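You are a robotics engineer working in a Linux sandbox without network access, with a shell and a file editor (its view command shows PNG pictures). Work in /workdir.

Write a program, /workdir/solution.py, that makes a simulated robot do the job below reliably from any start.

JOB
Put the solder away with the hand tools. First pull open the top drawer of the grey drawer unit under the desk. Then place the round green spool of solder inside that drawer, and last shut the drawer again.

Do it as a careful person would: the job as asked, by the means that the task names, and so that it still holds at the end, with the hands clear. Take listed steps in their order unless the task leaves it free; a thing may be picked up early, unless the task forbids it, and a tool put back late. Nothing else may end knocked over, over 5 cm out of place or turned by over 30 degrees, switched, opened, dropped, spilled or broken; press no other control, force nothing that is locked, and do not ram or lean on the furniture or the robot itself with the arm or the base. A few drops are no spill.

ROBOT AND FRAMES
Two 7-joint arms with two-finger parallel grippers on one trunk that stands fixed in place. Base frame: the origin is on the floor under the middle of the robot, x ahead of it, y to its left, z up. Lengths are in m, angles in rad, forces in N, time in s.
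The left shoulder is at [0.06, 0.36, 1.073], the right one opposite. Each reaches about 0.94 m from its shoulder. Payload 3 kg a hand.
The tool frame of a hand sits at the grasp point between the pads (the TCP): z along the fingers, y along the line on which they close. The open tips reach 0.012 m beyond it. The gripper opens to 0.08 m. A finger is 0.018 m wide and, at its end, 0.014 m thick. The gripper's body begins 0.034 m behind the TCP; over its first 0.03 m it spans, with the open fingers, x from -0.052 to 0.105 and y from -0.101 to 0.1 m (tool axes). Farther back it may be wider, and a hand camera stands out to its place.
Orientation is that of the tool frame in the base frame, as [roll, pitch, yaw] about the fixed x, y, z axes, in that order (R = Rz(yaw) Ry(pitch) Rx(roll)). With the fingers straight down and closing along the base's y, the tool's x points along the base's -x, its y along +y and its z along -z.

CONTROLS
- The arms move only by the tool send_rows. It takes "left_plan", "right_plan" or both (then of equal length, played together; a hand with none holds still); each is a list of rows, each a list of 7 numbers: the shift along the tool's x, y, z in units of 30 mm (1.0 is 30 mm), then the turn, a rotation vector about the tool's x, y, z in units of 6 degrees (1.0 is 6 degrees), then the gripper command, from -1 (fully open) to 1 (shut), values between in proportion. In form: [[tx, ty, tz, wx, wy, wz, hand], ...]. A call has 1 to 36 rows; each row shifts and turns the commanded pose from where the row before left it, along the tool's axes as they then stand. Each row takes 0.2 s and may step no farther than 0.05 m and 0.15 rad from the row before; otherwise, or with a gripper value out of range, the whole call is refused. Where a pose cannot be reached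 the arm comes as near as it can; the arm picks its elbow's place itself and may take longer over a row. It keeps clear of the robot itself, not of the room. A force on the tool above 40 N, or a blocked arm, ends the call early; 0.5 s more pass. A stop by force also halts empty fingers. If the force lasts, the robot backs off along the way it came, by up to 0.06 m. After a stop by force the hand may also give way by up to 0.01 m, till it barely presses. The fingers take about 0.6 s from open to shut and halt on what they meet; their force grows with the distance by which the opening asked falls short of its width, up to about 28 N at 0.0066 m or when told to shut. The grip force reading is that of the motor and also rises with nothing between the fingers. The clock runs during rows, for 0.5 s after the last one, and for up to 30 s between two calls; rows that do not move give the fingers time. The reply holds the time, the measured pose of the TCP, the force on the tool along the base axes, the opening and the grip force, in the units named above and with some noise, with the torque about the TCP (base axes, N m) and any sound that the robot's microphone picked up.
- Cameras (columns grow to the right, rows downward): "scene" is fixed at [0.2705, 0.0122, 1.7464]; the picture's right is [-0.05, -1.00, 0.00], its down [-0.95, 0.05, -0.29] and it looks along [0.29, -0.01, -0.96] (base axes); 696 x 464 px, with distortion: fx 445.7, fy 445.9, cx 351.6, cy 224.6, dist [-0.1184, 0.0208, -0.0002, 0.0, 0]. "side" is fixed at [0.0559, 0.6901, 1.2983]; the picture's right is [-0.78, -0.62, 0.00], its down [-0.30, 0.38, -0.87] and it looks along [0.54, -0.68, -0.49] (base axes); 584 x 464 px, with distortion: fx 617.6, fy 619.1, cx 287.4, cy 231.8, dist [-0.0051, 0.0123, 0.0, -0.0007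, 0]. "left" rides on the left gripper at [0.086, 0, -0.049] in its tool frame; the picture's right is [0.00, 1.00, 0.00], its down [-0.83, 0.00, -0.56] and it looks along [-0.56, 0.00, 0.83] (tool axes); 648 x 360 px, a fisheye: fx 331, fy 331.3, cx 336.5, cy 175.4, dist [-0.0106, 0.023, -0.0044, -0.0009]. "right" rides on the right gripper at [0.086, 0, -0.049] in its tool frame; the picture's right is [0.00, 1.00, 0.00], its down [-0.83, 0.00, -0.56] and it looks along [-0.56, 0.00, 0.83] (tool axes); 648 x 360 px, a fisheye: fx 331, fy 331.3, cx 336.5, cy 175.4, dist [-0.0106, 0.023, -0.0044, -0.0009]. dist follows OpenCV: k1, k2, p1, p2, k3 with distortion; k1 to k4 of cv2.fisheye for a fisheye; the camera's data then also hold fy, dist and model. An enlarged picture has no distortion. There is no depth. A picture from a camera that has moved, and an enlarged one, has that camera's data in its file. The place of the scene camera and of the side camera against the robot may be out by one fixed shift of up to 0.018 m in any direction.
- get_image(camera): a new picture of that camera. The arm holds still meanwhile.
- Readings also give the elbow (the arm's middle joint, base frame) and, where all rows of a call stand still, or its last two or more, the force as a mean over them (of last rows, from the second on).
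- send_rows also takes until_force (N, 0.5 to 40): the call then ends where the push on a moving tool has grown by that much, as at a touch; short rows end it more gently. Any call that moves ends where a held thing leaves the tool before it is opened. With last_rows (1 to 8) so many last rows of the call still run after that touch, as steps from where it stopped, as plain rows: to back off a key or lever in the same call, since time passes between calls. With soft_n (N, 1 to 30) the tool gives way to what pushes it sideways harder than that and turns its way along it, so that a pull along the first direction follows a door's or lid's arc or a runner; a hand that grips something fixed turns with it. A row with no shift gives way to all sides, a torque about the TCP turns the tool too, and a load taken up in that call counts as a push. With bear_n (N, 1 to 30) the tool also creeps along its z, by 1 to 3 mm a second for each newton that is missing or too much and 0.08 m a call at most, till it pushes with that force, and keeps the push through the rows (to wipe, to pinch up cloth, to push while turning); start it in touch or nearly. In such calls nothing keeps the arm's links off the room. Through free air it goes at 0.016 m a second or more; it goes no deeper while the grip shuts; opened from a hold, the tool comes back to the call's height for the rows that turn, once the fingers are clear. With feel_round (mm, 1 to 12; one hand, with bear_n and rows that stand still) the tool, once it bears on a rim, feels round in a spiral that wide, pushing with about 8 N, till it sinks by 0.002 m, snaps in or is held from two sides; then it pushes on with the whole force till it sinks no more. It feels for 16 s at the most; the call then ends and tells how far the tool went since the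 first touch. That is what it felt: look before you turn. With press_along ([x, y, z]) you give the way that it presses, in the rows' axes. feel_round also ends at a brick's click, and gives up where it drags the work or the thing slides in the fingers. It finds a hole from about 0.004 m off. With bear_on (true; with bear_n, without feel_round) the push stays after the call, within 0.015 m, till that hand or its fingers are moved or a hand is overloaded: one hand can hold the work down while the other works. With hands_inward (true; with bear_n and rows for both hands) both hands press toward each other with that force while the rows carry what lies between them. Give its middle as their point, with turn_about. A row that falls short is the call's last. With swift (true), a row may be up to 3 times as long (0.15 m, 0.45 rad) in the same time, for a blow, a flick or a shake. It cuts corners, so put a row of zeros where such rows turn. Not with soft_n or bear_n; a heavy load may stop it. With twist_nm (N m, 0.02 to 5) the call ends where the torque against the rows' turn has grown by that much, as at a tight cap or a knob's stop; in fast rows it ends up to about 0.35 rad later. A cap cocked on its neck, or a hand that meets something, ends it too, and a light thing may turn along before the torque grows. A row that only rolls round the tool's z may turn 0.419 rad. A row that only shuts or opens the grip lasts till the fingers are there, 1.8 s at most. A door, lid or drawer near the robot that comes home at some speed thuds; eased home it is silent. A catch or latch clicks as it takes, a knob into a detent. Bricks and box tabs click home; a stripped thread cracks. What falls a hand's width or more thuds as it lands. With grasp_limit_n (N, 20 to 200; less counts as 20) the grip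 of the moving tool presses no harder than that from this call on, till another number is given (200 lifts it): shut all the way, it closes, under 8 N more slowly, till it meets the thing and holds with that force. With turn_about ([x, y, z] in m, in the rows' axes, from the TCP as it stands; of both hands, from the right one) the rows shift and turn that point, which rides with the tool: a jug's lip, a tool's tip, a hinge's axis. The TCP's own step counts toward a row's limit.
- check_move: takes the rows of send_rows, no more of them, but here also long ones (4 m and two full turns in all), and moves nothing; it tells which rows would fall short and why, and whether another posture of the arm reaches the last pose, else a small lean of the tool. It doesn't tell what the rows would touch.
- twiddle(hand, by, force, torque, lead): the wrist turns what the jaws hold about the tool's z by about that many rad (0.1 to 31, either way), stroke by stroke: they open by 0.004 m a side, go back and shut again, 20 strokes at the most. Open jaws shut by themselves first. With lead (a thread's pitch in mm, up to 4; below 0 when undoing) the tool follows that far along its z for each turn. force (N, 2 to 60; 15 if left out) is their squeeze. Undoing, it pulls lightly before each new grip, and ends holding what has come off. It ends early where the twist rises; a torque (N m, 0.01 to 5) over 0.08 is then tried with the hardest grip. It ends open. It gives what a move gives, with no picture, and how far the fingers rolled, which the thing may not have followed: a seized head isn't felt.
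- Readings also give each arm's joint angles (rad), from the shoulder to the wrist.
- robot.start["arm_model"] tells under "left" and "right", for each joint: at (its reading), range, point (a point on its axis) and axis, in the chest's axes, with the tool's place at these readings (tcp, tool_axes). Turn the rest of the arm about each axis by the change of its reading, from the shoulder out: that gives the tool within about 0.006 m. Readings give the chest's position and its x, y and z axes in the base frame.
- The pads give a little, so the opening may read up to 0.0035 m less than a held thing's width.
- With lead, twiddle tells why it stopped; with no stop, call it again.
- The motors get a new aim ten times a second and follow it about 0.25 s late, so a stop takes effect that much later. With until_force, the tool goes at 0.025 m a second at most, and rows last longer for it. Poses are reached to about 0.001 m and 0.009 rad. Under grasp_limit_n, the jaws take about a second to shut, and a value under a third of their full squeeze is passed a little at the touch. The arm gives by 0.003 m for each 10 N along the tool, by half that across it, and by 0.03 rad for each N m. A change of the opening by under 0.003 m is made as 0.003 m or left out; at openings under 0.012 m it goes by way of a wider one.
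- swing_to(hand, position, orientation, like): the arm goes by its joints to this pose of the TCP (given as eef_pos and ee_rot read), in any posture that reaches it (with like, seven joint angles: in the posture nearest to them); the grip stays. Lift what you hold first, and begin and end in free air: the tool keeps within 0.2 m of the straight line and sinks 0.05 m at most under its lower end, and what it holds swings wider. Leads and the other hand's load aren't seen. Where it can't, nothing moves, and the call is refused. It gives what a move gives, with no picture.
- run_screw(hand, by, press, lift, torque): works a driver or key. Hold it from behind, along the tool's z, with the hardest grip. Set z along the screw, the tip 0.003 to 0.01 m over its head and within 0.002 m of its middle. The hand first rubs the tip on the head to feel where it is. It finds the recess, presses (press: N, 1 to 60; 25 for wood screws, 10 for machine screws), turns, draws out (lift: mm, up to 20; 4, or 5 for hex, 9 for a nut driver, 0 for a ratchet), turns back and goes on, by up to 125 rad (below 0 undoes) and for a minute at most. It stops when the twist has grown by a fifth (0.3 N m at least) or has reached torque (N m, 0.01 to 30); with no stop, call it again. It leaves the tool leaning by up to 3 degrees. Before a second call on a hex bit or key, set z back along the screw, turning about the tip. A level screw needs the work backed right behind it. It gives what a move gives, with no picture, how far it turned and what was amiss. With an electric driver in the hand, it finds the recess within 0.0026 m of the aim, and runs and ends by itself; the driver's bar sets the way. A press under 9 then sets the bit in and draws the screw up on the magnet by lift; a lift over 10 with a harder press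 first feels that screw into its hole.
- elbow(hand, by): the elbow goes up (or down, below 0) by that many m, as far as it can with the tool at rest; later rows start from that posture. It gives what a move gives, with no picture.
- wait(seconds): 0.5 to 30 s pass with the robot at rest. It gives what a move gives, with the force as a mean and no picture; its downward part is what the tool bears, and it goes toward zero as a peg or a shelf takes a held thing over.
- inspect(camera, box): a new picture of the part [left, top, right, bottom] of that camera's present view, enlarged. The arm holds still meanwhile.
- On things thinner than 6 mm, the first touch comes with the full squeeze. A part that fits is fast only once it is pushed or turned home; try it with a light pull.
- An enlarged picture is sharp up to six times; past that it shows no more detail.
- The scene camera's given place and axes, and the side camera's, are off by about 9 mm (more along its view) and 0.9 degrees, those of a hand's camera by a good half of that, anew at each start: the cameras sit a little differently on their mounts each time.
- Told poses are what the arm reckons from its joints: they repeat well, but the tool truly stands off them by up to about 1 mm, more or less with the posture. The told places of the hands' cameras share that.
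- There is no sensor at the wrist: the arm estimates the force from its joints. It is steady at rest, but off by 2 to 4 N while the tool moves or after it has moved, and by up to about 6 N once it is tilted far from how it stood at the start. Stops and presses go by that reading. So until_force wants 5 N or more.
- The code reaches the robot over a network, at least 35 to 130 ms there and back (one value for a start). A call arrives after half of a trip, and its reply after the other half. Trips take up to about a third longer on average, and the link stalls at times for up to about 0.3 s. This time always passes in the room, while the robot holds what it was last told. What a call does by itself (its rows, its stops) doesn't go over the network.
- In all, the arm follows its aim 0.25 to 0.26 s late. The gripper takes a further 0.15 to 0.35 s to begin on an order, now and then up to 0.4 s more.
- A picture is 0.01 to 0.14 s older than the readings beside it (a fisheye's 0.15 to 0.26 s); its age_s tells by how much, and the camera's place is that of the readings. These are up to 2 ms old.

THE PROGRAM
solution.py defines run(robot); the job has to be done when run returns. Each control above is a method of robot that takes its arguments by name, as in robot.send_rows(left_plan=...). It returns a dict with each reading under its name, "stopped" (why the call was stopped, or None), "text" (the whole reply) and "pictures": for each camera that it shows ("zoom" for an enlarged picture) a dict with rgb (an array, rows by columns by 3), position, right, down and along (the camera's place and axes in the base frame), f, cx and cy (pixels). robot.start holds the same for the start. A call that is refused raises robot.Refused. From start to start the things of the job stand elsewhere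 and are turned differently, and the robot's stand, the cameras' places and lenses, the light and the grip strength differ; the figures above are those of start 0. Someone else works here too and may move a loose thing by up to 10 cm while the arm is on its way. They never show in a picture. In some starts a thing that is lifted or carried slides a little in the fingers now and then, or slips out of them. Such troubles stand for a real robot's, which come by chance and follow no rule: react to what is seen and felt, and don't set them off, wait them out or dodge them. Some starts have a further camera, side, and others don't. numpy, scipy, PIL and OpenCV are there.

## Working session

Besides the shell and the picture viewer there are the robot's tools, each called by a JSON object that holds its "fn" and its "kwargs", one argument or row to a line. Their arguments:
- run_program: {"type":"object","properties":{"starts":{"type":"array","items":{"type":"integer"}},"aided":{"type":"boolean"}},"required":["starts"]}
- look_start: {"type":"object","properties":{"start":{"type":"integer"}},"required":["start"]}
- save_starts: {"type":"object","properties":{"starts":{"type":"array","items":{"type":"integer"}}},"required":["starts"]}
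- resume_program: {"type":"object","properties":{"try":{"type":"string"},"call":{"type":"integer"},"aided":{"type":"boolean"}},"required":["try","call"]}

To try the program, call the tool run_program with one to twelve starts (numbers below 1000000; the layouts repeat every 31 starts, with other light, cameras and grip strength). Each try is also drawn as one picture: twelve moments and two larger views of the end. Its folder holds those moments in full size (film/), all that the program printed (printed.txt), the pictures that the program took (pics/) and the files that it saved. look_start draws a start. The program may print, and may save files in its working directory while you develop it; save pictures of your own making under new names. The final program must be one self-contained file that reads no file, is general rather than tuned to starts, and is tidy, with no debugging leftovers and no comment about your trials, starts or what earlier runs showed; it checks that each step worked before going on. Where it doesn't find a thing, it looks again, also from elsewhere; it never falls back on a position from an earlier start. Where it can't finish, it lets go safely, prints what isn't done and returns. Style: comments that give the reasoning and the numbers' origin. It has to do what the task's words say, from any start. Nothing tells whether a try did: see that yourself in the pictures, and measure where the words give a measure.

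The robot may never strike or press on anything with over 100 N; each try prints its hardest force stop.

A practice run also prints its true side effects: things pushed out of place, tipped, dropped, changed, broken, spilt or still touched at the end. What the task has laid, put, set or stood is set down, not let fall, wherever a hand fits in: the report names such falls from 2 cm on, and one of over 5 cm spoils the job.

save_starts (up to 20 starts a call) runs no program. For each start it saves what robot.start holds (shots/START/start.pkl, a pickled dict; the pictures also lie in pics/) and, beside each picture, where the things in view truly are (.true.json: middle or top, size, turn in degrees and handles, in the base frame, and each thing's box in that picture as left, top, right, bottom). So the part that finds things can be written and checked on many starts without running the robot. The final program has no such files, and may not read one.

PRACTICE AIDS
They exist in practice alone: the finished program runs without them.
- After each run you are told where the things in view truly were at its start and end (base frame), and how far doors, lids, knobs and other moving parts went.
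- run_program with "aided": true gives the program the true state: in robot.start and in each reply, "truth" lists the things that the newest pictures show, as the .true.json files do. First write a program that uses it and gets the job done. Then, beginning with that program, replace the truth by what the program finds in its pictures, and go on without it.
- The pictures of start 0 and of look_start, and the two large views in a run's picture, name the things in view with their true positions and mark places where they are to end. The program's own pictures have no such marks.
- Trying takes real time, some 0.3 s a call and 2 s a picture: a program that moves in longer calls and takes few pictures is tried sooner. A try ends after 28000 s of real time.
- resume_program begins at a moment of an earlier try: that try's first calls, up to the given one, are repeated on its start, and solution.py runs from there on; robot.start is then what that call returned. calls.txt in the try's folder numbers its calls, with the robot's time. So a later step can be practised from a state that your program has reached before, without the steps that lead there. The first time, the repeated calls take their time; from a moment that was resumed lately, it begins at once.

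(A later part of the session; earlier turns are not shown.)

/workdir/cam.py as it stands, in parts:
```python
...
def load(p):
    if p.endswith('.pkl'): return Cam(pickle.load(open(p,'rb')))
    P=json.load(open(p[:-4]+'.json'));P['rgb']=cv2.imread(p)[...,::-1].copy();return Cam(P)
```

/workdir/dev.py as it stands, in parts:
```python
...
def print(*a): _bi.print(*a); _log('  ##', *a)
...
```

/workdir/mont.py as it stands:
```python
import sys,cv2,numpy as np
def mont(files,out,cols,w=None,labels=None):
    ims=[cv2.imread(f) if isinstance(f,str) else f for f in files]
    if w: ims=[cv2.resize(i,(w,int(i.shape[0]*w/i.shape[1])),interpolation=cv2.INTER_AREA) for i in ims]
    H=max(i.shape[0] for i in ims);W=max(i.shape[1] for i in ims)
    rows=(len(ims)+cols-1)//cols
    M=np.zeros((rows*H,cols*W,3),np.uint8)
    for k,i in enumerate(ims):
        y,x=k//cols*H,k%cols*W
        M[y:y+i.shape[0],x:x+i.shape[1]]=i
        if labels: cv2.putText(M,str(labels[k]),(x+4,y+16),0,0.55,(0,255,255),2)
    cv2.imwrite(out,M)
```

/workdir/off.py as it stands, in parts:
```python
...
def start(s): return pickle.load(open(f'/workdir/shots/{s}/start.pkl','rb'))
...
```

```bash
cd /workdir && ls runs/010_start5 && cat runs/010_start5/printed.txt | tail -5; tail -5 runs/010_start5/calls.txt | cut -c1-400; grep -h "40 N" runs/010_*/dev.log | wc -l; cat runs/010_start1/dev.log | cut -c1-250 | head -45
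```

```text
calls.txt
dev.log
film
film.png
pics
printed.txt
rec.pkl
solution.py
pull 0.36900000000000027 0.36900000000000027
green 27.402367
step 1.2988799
pull 0.12 0.12000000000000005
Not done: the right hand fell short of its aim (stopped in row 3 (right hand): the force on the tool passed its limit at 40 N (the readings are from after the stop); the commanded pose is now the measured one)
60 127.5 s send_rows
61 128.6 s send_rows
62 130.1 s send_rows
63 133.1 s send_rows
64 136.8 s swing_to
5
1 4.9 locate_unit>look_from>handiest>use>park>travel>glide l [0.3997, 0.4314, 1.0203] F [0.2, -0.4, -0.6] w 0.0801 q [-0.04, -0.58, -0.17, 2.76, -0.11, 0.96, -0.12]  
2 7.7 locate_unit>look_from>travel>glide r [0.4768, -0.0331, 0.8298] F [-0.8, -0.5, -0.1] w 0.0801 q [0.37, 0.38, 0.28, 2.29, -0.22, 0.49, 0.79]  
3 locate_unit>look_from>look get_image right [('top dr', 0.0), ('solder', [0.753, -0.069, 0.763])]
4 12.5 open_drawer>pull_handle>before_handle>travel>glide r [0.5146, -0.0292, 0.9503] F [-0.4, -0.6, 0.1] w 0.0801 q [0.22, 0.21, 0.42, 2.15, -0.13, 0.8, 0.08]  
5 14.3 open_drawer>pull_handle>before_handle>set_opening r [0.5146, -0.0292, 0.9502] F [-0.4, -0.7, 0.1] w 0.036 q [0.22, 0.21, 0.42, 2.15, -0.13, 0.8, 0.08]  
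6 18.2 open_drawer>pull_handle>before_handle>swing r [0.5155, -0.0294, 0.9499] F [1.1, -0.1, -0.7] w 0.036 q [0.5, 0.13, 0.23, 2.39, -1.96, 0.69, -2.26]  
7 open_drawer>pull_handle>before_handle>can_follow every row is in reach
8 21.3 open_drawer>pull_handle>before_handle>glide r [0.5151, -0.029, 0.5461] F [0.6, 0.3, -0.4] w 0.036 q [0.61, 1.25, 0.15, 1.8, -2.4, 1.07, -1.77]  
9 23.0 open_drawer>pull_handle>glide r [0.6897, -0.028, 0.5458] F [-0.6, -0.1, 0.1] w 0.036 q [0.47, 1.48, 0.09, 1.19, -2.39, 0.7, -2.02]  
10 25.4 open_drawer>pull_handle>feel r [0.7205, -0.028, 0.5453] F [0.1, -0.8, -0.9] w 0.036 q [0.44, 1.56, 0.09, 1.01, -2.35, 0.62, -2.11]  
11 27.9 open_drawer>pull_handle>grip>set_opening r [0.7211, -0.0275, 0.5476] F [-3.8, -1.8, 3.8] w 0.0119 q [0.44, 1.56, 0.09, 1.02, -2.35, 0.62, -2.1]  
12 31.1 open_drawer>pull_handle>glide r [0.5626, -0.0275, 0.5472] F [4.8, 3.7, 4.9] w 0.0119 q [0.59, 1.28, 0.12, 1.68, -2.41, 0.99, -1.8]  
13 32.7 open_drawer>pull_handle>before_handle>set_opening r [0.5626, -0.0275, 0.5473] F [1.0, -0.1, 0.6] w 0.0357 q [0.59, 1.28, 0.12, 1.68, -2.4, 0.98, -1.8]  
14 34.0 open_drawer>pull_handle>before_handle>glide r [0.5126, -0.0319, 0.5431] F [0.8, -0.1, 0.5] w 0.0357 q [0.64, 1.25, 0.13, 1.8, -2.39, 1.05, -1.76]  
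15 37.0 open_drawer>pull_handle>before_handle>glide r [0.5145, -0.0282, 0.9502] F [-0.2, 0.7, 0.7] w 0.0357 q [0.55, 0.13, 0.18, 2.39, -1.96, 0.7, -2.26]  
16 40.9 open_drawer>pull_handle>before_handle>swing r [0.515, -0.0293, 0.9503] F [-0.5, 0.5, -1.6] w 0.0357 q [0.26, 0.21, 0.38, 2.15, -0.11, 0.79, 0.08]  
17 43.6 open_drawer>see_drawer>look_into_drawer>look_from>travel>glide r [0.5999, -0.0289, 0.8296] F [-0.7, 0.1, 0.1] w 0.0357 q [0.34, 0.61, 0.22, 1.89, -0.2, 0.67, 0.67]  
18 45.0 open_drawer>see_drawer>look_into_drawer>look_from>set_opening r [0.5998, -0.0288, 0.8298] F [-0.8, 0.1, 0.1] w 0.0801 q [0.34, 0.61, 0.22, 1.89, -0.2, 0.67, 0.67]  
19 open_drawer>see_drawer>look_into_drawer>look_from>look get_image right [('top dr', 0.1583), ('solder', [0.753, -0.069, 0.763])]
  ## step 1.268964
  ## pull 0.16 0.15800000000000008
20 49.6 open_drawer>slide_drawer>set_opening r [0.5998, -0.0288, 0.8298] F [-0.7, 0.1, 0.2] w 0.0003 q [0.34, 0.61, 0.22, 1.89, -0.2, 0.67, 0.67]  
21 52.4 open_drawer>slide_drawer>travel>glide r [0.6422, -0.029, 0.6446] F [0.0, 0.4, -0.1] w 0.0003 q [0.55, 1.08, -0.06, 1.66, -0.42, 0.2, 0.94]  
22 55.2 open_drawer>slide_drawer>feel r [0.6423, -0.0278, 0.6055] F [-0.3, 0.5, 2.4] w 0.0003 q [0.56, 1.18, -0.07, 1.57, -0.41, 0.18, 0.94]  
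23 59.3 open_drawer>slide_drawer>glide r [0.4156, -0.0299, 0.6064] F [4.7, 1.2, -1.1] w 0.0003 q [0.65, 0.94, 0.03, 2.16, -0.41, 0.05, 1.07]  
24 60.1 open_drawer>slide_drawer>glide r [0.4296, -0.0294, 0.6056] F [-1.6, 1.1, -0.7] w 0.0003 q [0.62, 0.95, 0.04, 2.12, -0.41, 0.08, 1.05]  
25 63.5 open_drawer>see_drawer>look_into_drawer>look_from>travel>glide r [0.4593, -0.0295, 0.7803] F [0.2, 0.4, -1.1] w 0.0003 q [0.3, 0.54, 0.35, 2.2, -0.13, 0.6, 0.72]  
26 65.0 open_drawer>see_drawer>look_into_drawer>look_from>set_opening r [0.4592, -0.0295, 0.7802] F [0.3, 0.6, -0.7] w 0.0801 q [0.3, 0.54, 0.35, 2.2, -0.13, 0.6, 0.72]  
27 open_drawer>see_drawer>look_into_drawer>look_from>look get_image right [('top dr', 0.3709), ('solder', [0.753, -0.069, 0.763])]
  ## step 1.7351205
  ## pull 0.37 0.3700000000000003
  ## green 0.0
28 68.5 stow_spool>carry_spool>locate_spool>look_from>travel>glide r [0.721, -0.0774, 0.949] F [-1.5, 0.4, -0.3] w 0.0801 q [0.22, 0.61, 0.24, 1.55, -0.22, 0.92, 0.52]  
29 stow_spool>carry_spool>locate_spool>look_from>look get_image right [('top dr', 0.3709), ('solder', [0.753, -0.069, 0.763])]
  ## survey [ 0.754  -0.0696  0.776 ]
  ## margin 0.008517756879770204 0.008517756879770204
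30 71.3 stow_spool>carry_spool>pick>travel>glide r [0.7539, -0.0701, 0.8909] F [-0.4, 0.4, -0.3] w 0.0801 q [0.2, 0.87, 0.29, 1.25, -0.26, 1.06, 0.12]  
31 stow_spool>carry_spool>pick>look get_image right [('top dr', 0.3709), ('solder', [0.753, -0.069, 0.763])]
  ## spool [ 0.7536 -0.07    0.776 ]
32 73.3 stow_spool>carry_spool>pick>glide r [0.7532, -0.0691, 0.8161] F [-0.5, -0.4, 0.3] w 0.0801 q [0.22, 0.98, 0.26, 1.24, -0.27, 0.95, 0.13]  
33 stow_spool>carry_spool>pick>look get_image right [('top dr', 0.3709), ('solder', [0.753, -0.069, 0.763])]
  ## spool [ 0.7551 -0.069   0.776 ]
34 76.8 stow_spool>carry_spool>pick>feel r [0.7557, -0.068, 0.7702] F [-0.1, 0.0, -0.5] w 0.0801 q [0.21, 1.09, 0.28, 1.18, -0.31, 0.91, 0.14]  
35 79.0 stow_spool>carry_spool>pick>grip>set_opening r [0.7558, -0.0678, 0.7707] F [0.0, -0.4, -1.0] w 0.0514 q [0.21, 1.09, 0.28, 1.18, -0.31, 0.92, 0.14]  
36 stow_spool>carry_spool>pick>look get_image right [('top dr', 0.3709), ('solder', [0.753, -0.068, 0.763])]
```

```bash
cd /workdir && grep "40 N" runs/010_*/dev.log | cut -c1-330; for s in 5 7; do grep -h "40 N" runs/010_start$s/dev.log | cut -c200-900; done; grep -h "push_handle>feel" runs/0{09,10}_*/dev.log | cut -c1-330
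```

```text
runs/010_start1/dev.log:62 135.0 shut_drawer>push_handle>feel r [0.7039, -0.0278, 0.5556] F [-1.1, 0.0, 1.8] w 0.0018 q [0.47, 1.48, 0.08, 1.16, -2.38, 0.67, -2.05] stopped in row 9 (right hand): the force on the tool passed its limit at 40 N (the readings are from after the ['heard: click']
runs/010_start5/dev.log:61 128.6 shut_drawer>push_handle>glide r [0.5819, -0.0308, 0.5549] F [0.3, 0.1, 0.5] w 0.0012 q [0.61, 1.26, 0.04, 1.67, -2.58, 0.89, -1.65] stopped in row 3 (right hand): the force on the tool passed its limit at 40 N (the readings are from after the 
runs/010_start5/dev.log:  ## Not done: the right hand fell short of its aim (stopped in row 3 (right hand): the force on the tool passed its limit at 40 N (the readings are from after the stop); the commanded pose is now the measured one)
runs/010_start7/dev.log:68 151.2 shut_drawer>slide_drawer>glide r [0.3814, -0.0293, 0.6057] F [-0.6, 2.0, 0.9] w 0.0 q [0.76, 0.92, -0.02, 2.24, -0.35, -0.03, 1.1] stopped in row 4 (right hand): the force on the tool passed its limit at 40 N (the readings are from after the 
runs/010_start7/dev.log:  ## Not done: the right hand fell short of its aim (stopped in row 4 (right hand): the force on the tool passed its limit at 40 N (the readings are from after the stop); the commanded pose is now the measured one)
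d its limit at 40 N (the readings are from after the 
e measured one)
 its limit at 40 N (the readings are from after the 
e measured one)
63 138.9 shut_drawer>push_handle>feel l [0.5223, 0.3988, 0.5529] F [-1.4, -1.2, 4.2] w 0.0 q [0.68, 1.32, -0.37, 1.87, -1.28, 0.81, -1.84] stopped in row 9 (left hand): the force on the tool changed by as much as was asked; the commanded pose now li ['heard: click']
96 196.8 shut_drawer>push_handle>feel l [0.7034, 0.0216, 0.5552] F [-4.1, 5.6, 4.2] w 0.0 q [0.52, 1.48, 0.02, 1.13, -2.3, 0.64, 1.11] stopped in row 9 (left hand): the force on the tool changed by as much as was asked; the commanded pose now li ['heard: click']
63 131.6 shut_drawer>push_handle>feel r [0.6541, -0.0791, 0.5564] F [-0.4, -0.3, 1.9] w 0.0 q [0.3, 1.32, 0.21, 1.5, -2.54, 0.76, 1.14] stopped in row 9 (right hand): the force on the tool changed by as much as was asked; the commanded pose now l ['heard: click']
79 167.4 shut_drawer>push_handle>feel l [0.6541, 0.0225, 0.5567] F [-2.0, 1.0, 2.9] w 0.0 q [0.39, 1.36, 0.18, 1.38, -2.64, 0.65, 1.25] stopped in row 9 (left hand): the force on the tool changed by as much as was asked; the commanded pose now li ['heard: click']
62 135.0 shut_drawer>push_handle>feel r [0.7039, -0.0278, 0.5556] F [-1.1, 0.0, 1.8] w 0.0018 q [0.47, 1.48, 0.08, 1.16, -2.38, 0.67, -2.05] stopped in row 9 (right hand): the force on the tool passed its limit at 40 N (the readings are from after the ['heard: click']
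64 141.0 shut_drawer>push_handle>feel r [0.5499, -0.512, 0.553] F [0.2, 0.1, 1.1] w 0.0 q [-0.4, 1.32, 0.35, 1.84, -2.16, 1.45, 1.19] stopped in row 9 (right hand): the force on the tool changed by as much as was asked; the commanded pose now l ['heard: click']
79 157.8 shut_drawer>push_handle>feel r [0.7025, -0.0274, 0.5554] F [-11.6, -1.7, 13.2] w 0.0 q [0.52, 1.47, -0.01, 1.16, -2.57, 0.59, -1.79] stopped in row 9 (right hand): the force on the tool changed by as much as was asked; the commanded pose now l ['heard: click']
62 130.1 shut_drawer>push_handle>feel r [0.6541, -0.0775, 0.5567] F [-3.7, 1.1, 0.9] w 0.0 q [0.27, 1.33, 0.24, 1.51, -2.55, 0.78, 1.12] stopped in row 10 (right hand): the force on the tool changed by as much as was asked; the commanded pose now  ['heard: click']
106 223.0 shut_drawer>push_handle>feel l [0.7036, 0.0208, 0.5557] F [-0.1, -0.2, 1.9] w 0.0 q [0.51, 1.48, 0.04, 1.13, -2.32, 0.66, 1.11] stopped in row 9 (left hand): the force on the tool changed by as much as was asked; the commanded pose now li ['heard: click']
64 147.4 shut_drawer>push_handle>feel l [0.7041, 0.0198, 0.5555] F [1.4, -5.2, 2.7] w 0.0 q [0.52, 1.49, 0.03, 1.13, -2.31, 0.65, 1.09] stopped in row 10 (left hand): the force on the tool changed by as much as was asked; the commanded pose now l ['heard: click']
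65 152.3 shut_drawer>push_handle>feel l [0.6543, 0.0172, 0.557] F [-1.7, -0.3, 3.6] w 0.0 q [0.52, 1.37, 0.06, 1.35, -2.35, 0.65, -2.0] stopped in row 9 (left hand): the force on the tool changed by as much as was asked; the commanded pose now li ['heard: click']
66 136.3 shut_drawer>push_handle>feel r [0.7036, -0.0777, 0.555] F [-3.2, 1.2, 2.0] w 0.0 q [0.34, 1.42, 0.15, 1.3, -2.56, 0.73, -1.98] stopped in row 10 (right hand): the force on the tool changed by as much as was asked; the commanded pose now  ['heard: click']
```

View /workdir/runs/010_start10/film.png

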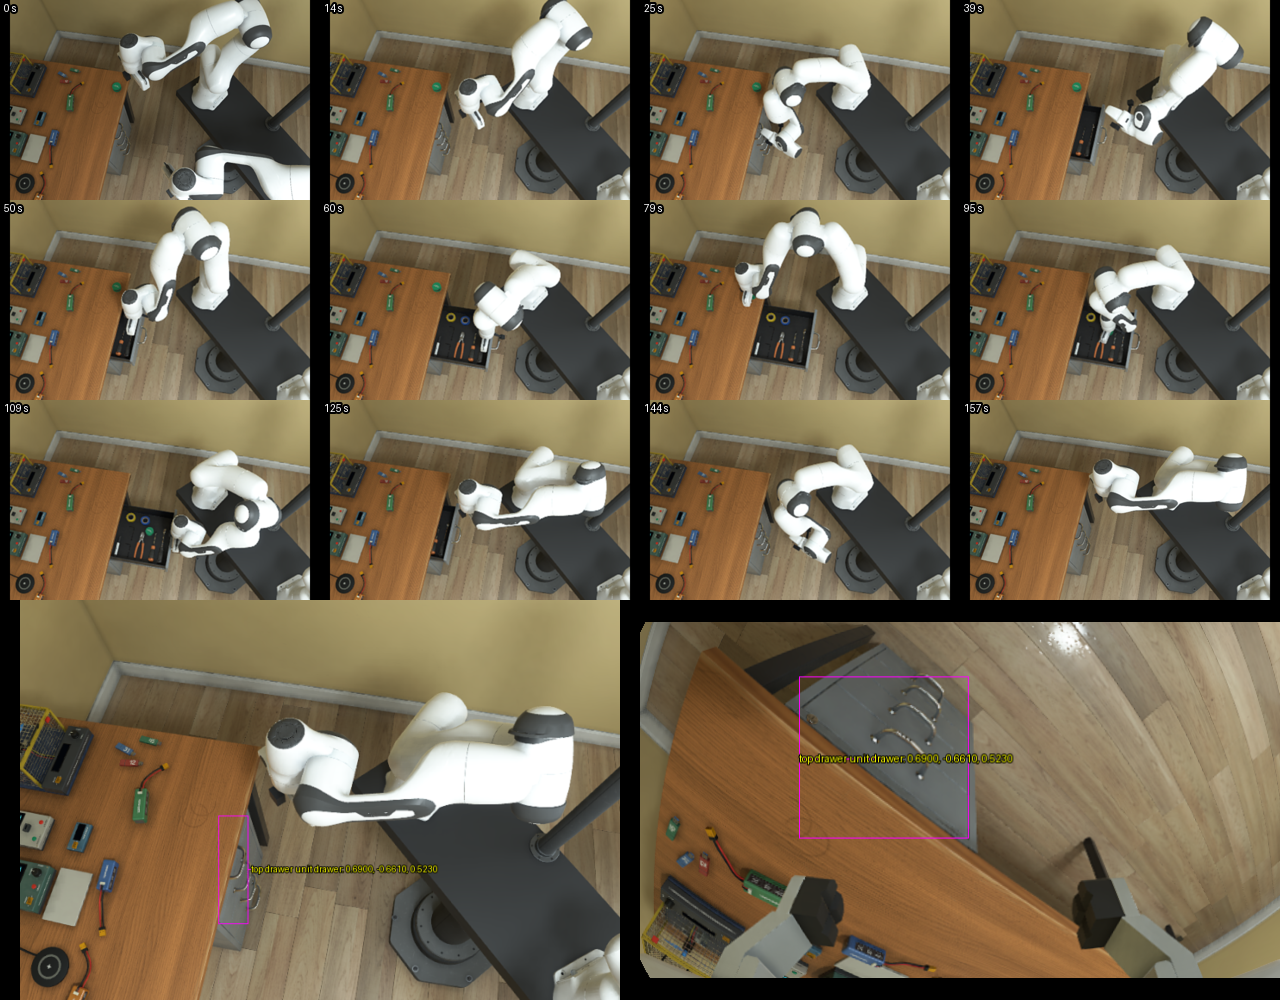

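```bash
cd /workdir && cat off.py rv.py t10.py; python3 -c "
import json,glob
for f in sorted(glob.glob('shots/0/pics/*scene.true.json'))[:1]:
    d=json.load(open(f))
    for t in (d if isinstance(d,list) else d.get('things',d)): print(str(t)[:260])
"
```

```text
import glob,pickle,json,os,numpy as np,cv2,sys,time
src=''.join(open(f).read() for f in sorted(glob.glob('/workdir/src/*.py')))
exec(compile(src,'src','exec'))
np.set_printoptions(precision=4,suppress=True,linewidth=200)
SH=sorted(int(x) for x in os.listdir('/workdir/shots'))
def truth(s):
    s=s if s in SH else s%31
    th={}
    for f in glob.glob(f'/workdir/shots/{s}/pics/*.true.json'):
        for t in json.load(open(f))['things']: th[t['name']]=t
    dr=th['top drawer unit drawer'];n=unit_vector(dr['axis']);H=np.array(dr['handles'][0])
    o=H-n*BAR_STANDOFF;o[2]=0
    return Unit(o,np.arctan2(-n[1],-n[0])),np.array(th['solder spool']['centre'])+[0,0,0.013]
def start(s): return pickle.load(open(f'/workdir/shots/{s}/start.pkl','rb'))
def hview(d,h):
    p=np.array(d[h+'_eef_pos']);R=Rotation.from_euler('xyz',d[h+'_ee_rot']).as_matrix();w=d[h+'_width']
    m=find_mount(View(d['pictures'][h]),p,R,w)
    return hand_view(d['pictures'][h],p,R,w,m),m
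def recs(pattern):
    for d in sorted(glob.glob(f'/workdir/runs/{pattern}*')):
        if os.path.exists(d+'/rec.pkl'):
            P=pickle.load(open(d+'/rec.pkl','rb')); s=int(d.split('start')[-1].split('_')[0]); yield d,s,P['start'],P['rec']
_M={}
def rview(d,st,r):
    c=r['cam']
    if r['pose'] is None: return View(r['pic'])
    if (d,c) not in _M: _M[d,c]=hview(st,c)[1]
    p=r['pose']; return hand_view(r['pic'],np.array(p['_eef_pos']),Rotation.from_euler('xyz',p['_ee_rot']).as_matrix(),p['_width'],_M[d,c])
def bgr(v): return cv2.cvtColor(v.rgb.astype(np.uint8),cv2.COLOR_RGB2BGR)
def dots(im,v,pts,col=(0,0,255),k=1):
    for u in v.pixels(pts)*k+(k-1)/2:
        cv2.circle(im,(int(round(u[0]*16)),int(round(u[1]*16))),8,col,-1,cv2.LINE_AA,4)
    return im
from mont import mont
import sys,pickle,glob,cv2,numpy as np
from mont import mont
d=glob.glob(f'runs/{sys.argv[1]}*')[0]
R=pickle.load(open(d+'/rec.pkl','rb'))['rec']
if len(sys.argv)>2: R=[r for r in R if str(r['n']) in sys.argv[2].split(',')]
mont([cv2.cvtColor(r['pic']['rgb'],cv2.COLOR_RGB2BGR) for r in R],'v/rec.png',3 if len(R)>4 else 2,648,[f"{r['n']} {r['who'][-40:]}" for r in R])
from off import *
def show(v,U,S,k=2):
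    sh=S.distance.shape
    top=np.stack([v.sample(v.rgb[...,c],U.to_base(S.places)).reshape(sh) for c in (2,1,0)],-1)
    top=(255*(top/255)**0.6).astype(np.uint8)
    a=top.copy();a[S.distance==0]=(0,0,255);a[S.distance>0.026]=(0,160,0);a[S.distance>0.036]=(0,255,0)
    sl=cv2.cvtColor(np.clip(S.slope*25,0,255).astype(np.uint8),cv2.COLOR_GRAY2BGR)
    return cv2.resize(np.hstack([top,sl,a]),None,fx=k,fy=k,interpolation=cv2.INTER_NEAREST)
if __name__=='__main__':
    d,s,st,R=next(recs('006'))
    U,_=truth(s);ims=[]
    for n in (29,32):
        r=[r for r in R if r['n']==n][0];v=rview(d,st,r)
        ims.append(show(v,U,Surface(v,U,(-0.3645+0.019,-0.165),(-0.055,0.165),DRAWER_FLOOR+0.004),3))
    cv2.imwrite('v/a.png',np.vstack(ims))
    ims=[]
    for d,s,st,R in recs('007'):
        v=rview(d,st,R[1]);U,_=truth(s)
        ims.append(show(v,U,Surface(v,U,(-0.045,-0.3),(0.3,0.25),DESK_TOP),1))
    mont(ims,'v/b.png',2)
    print(st['arm_model']['right']['range'],st['arm_model']['left']['range'])
{'name': 'top drawer unit drawer', 'centre': [0.905, -0.03, 0.523], 'handles': [[0.72, -0.03, 0.546]], 'moves': 'slides', 'axis': [-1.0, 0.0, 0.0], 'now': 0.0, 'shut_open': [0.0, 0.415], 'box': [293, 174, 427, 200]}
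{'name': 'solder spool', 'centre': [0.822, 0.005, 0.763], 'size': [0.052, 0.052, 0.026], 'yaw': -99.0, 'tilt': 0, 'foot_top_z': [0.75, 0.776], 'box': [336, 117, 356, 141]}
{'name': 'green pack plug', 'centre': [0.986, -0.227, 0.754], 'size': [0.016, 0.009, 0.024], 'yaw': 132.0, 'tilt': 90, 'foot_top_z': [0.75, 0.759], 'box': [427, 67, 438, 78]}
```

```bash
cd /workdir && grep -h "out of reach, appr" runs/0*/dev.log | cut -c150-600; python3 - <<'E'
from off import *
st=start(0); print(st['arm_model']['right']['range'], st['arm_model']['left']['range'])
E
```

```text
t of reach, approached as far as the arm can: row 3 (row 3: joint 7 at its end (1 is at the shoulder); short by 0.02 m and 0.0 rad)']
ht hand out of reach, approached as far as the arm can: row 7 (row 7: joint 2, 4 at its end (1 is at the shoulder); short by 0.038 m and 0.07 rad)']
right hand out of reach, approached as far as the arm can: row 9 (row 9: the arm is stretched; short by 0.017 m and 0.017 rad)']
48, -2.83, -0.57, -1.92]  ['right hand out of reach, approached as far as the arm can: row 15 (row 15: joint 5, 6 at its end (1 is at the shoulder); short by 0.006 m and 0.07 rad)']
[[-2.86234, 2.86234], [-1.72788, 1.72788], [-2.86234, 2.86234], [0.10472, 3.03687], [-2.86234, 2.86234], [-0.57596, 3.12414], [-3.64774, 2.07694]] [[-2.86234, 2.86234], [-1.72788, 1.72788], [-2.86234, 2.86234], [0.10472, 3.03687], [-2.86234, 2.86234], [-0.57596, 3.12414], [-3.64774, 2.07694]]
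```

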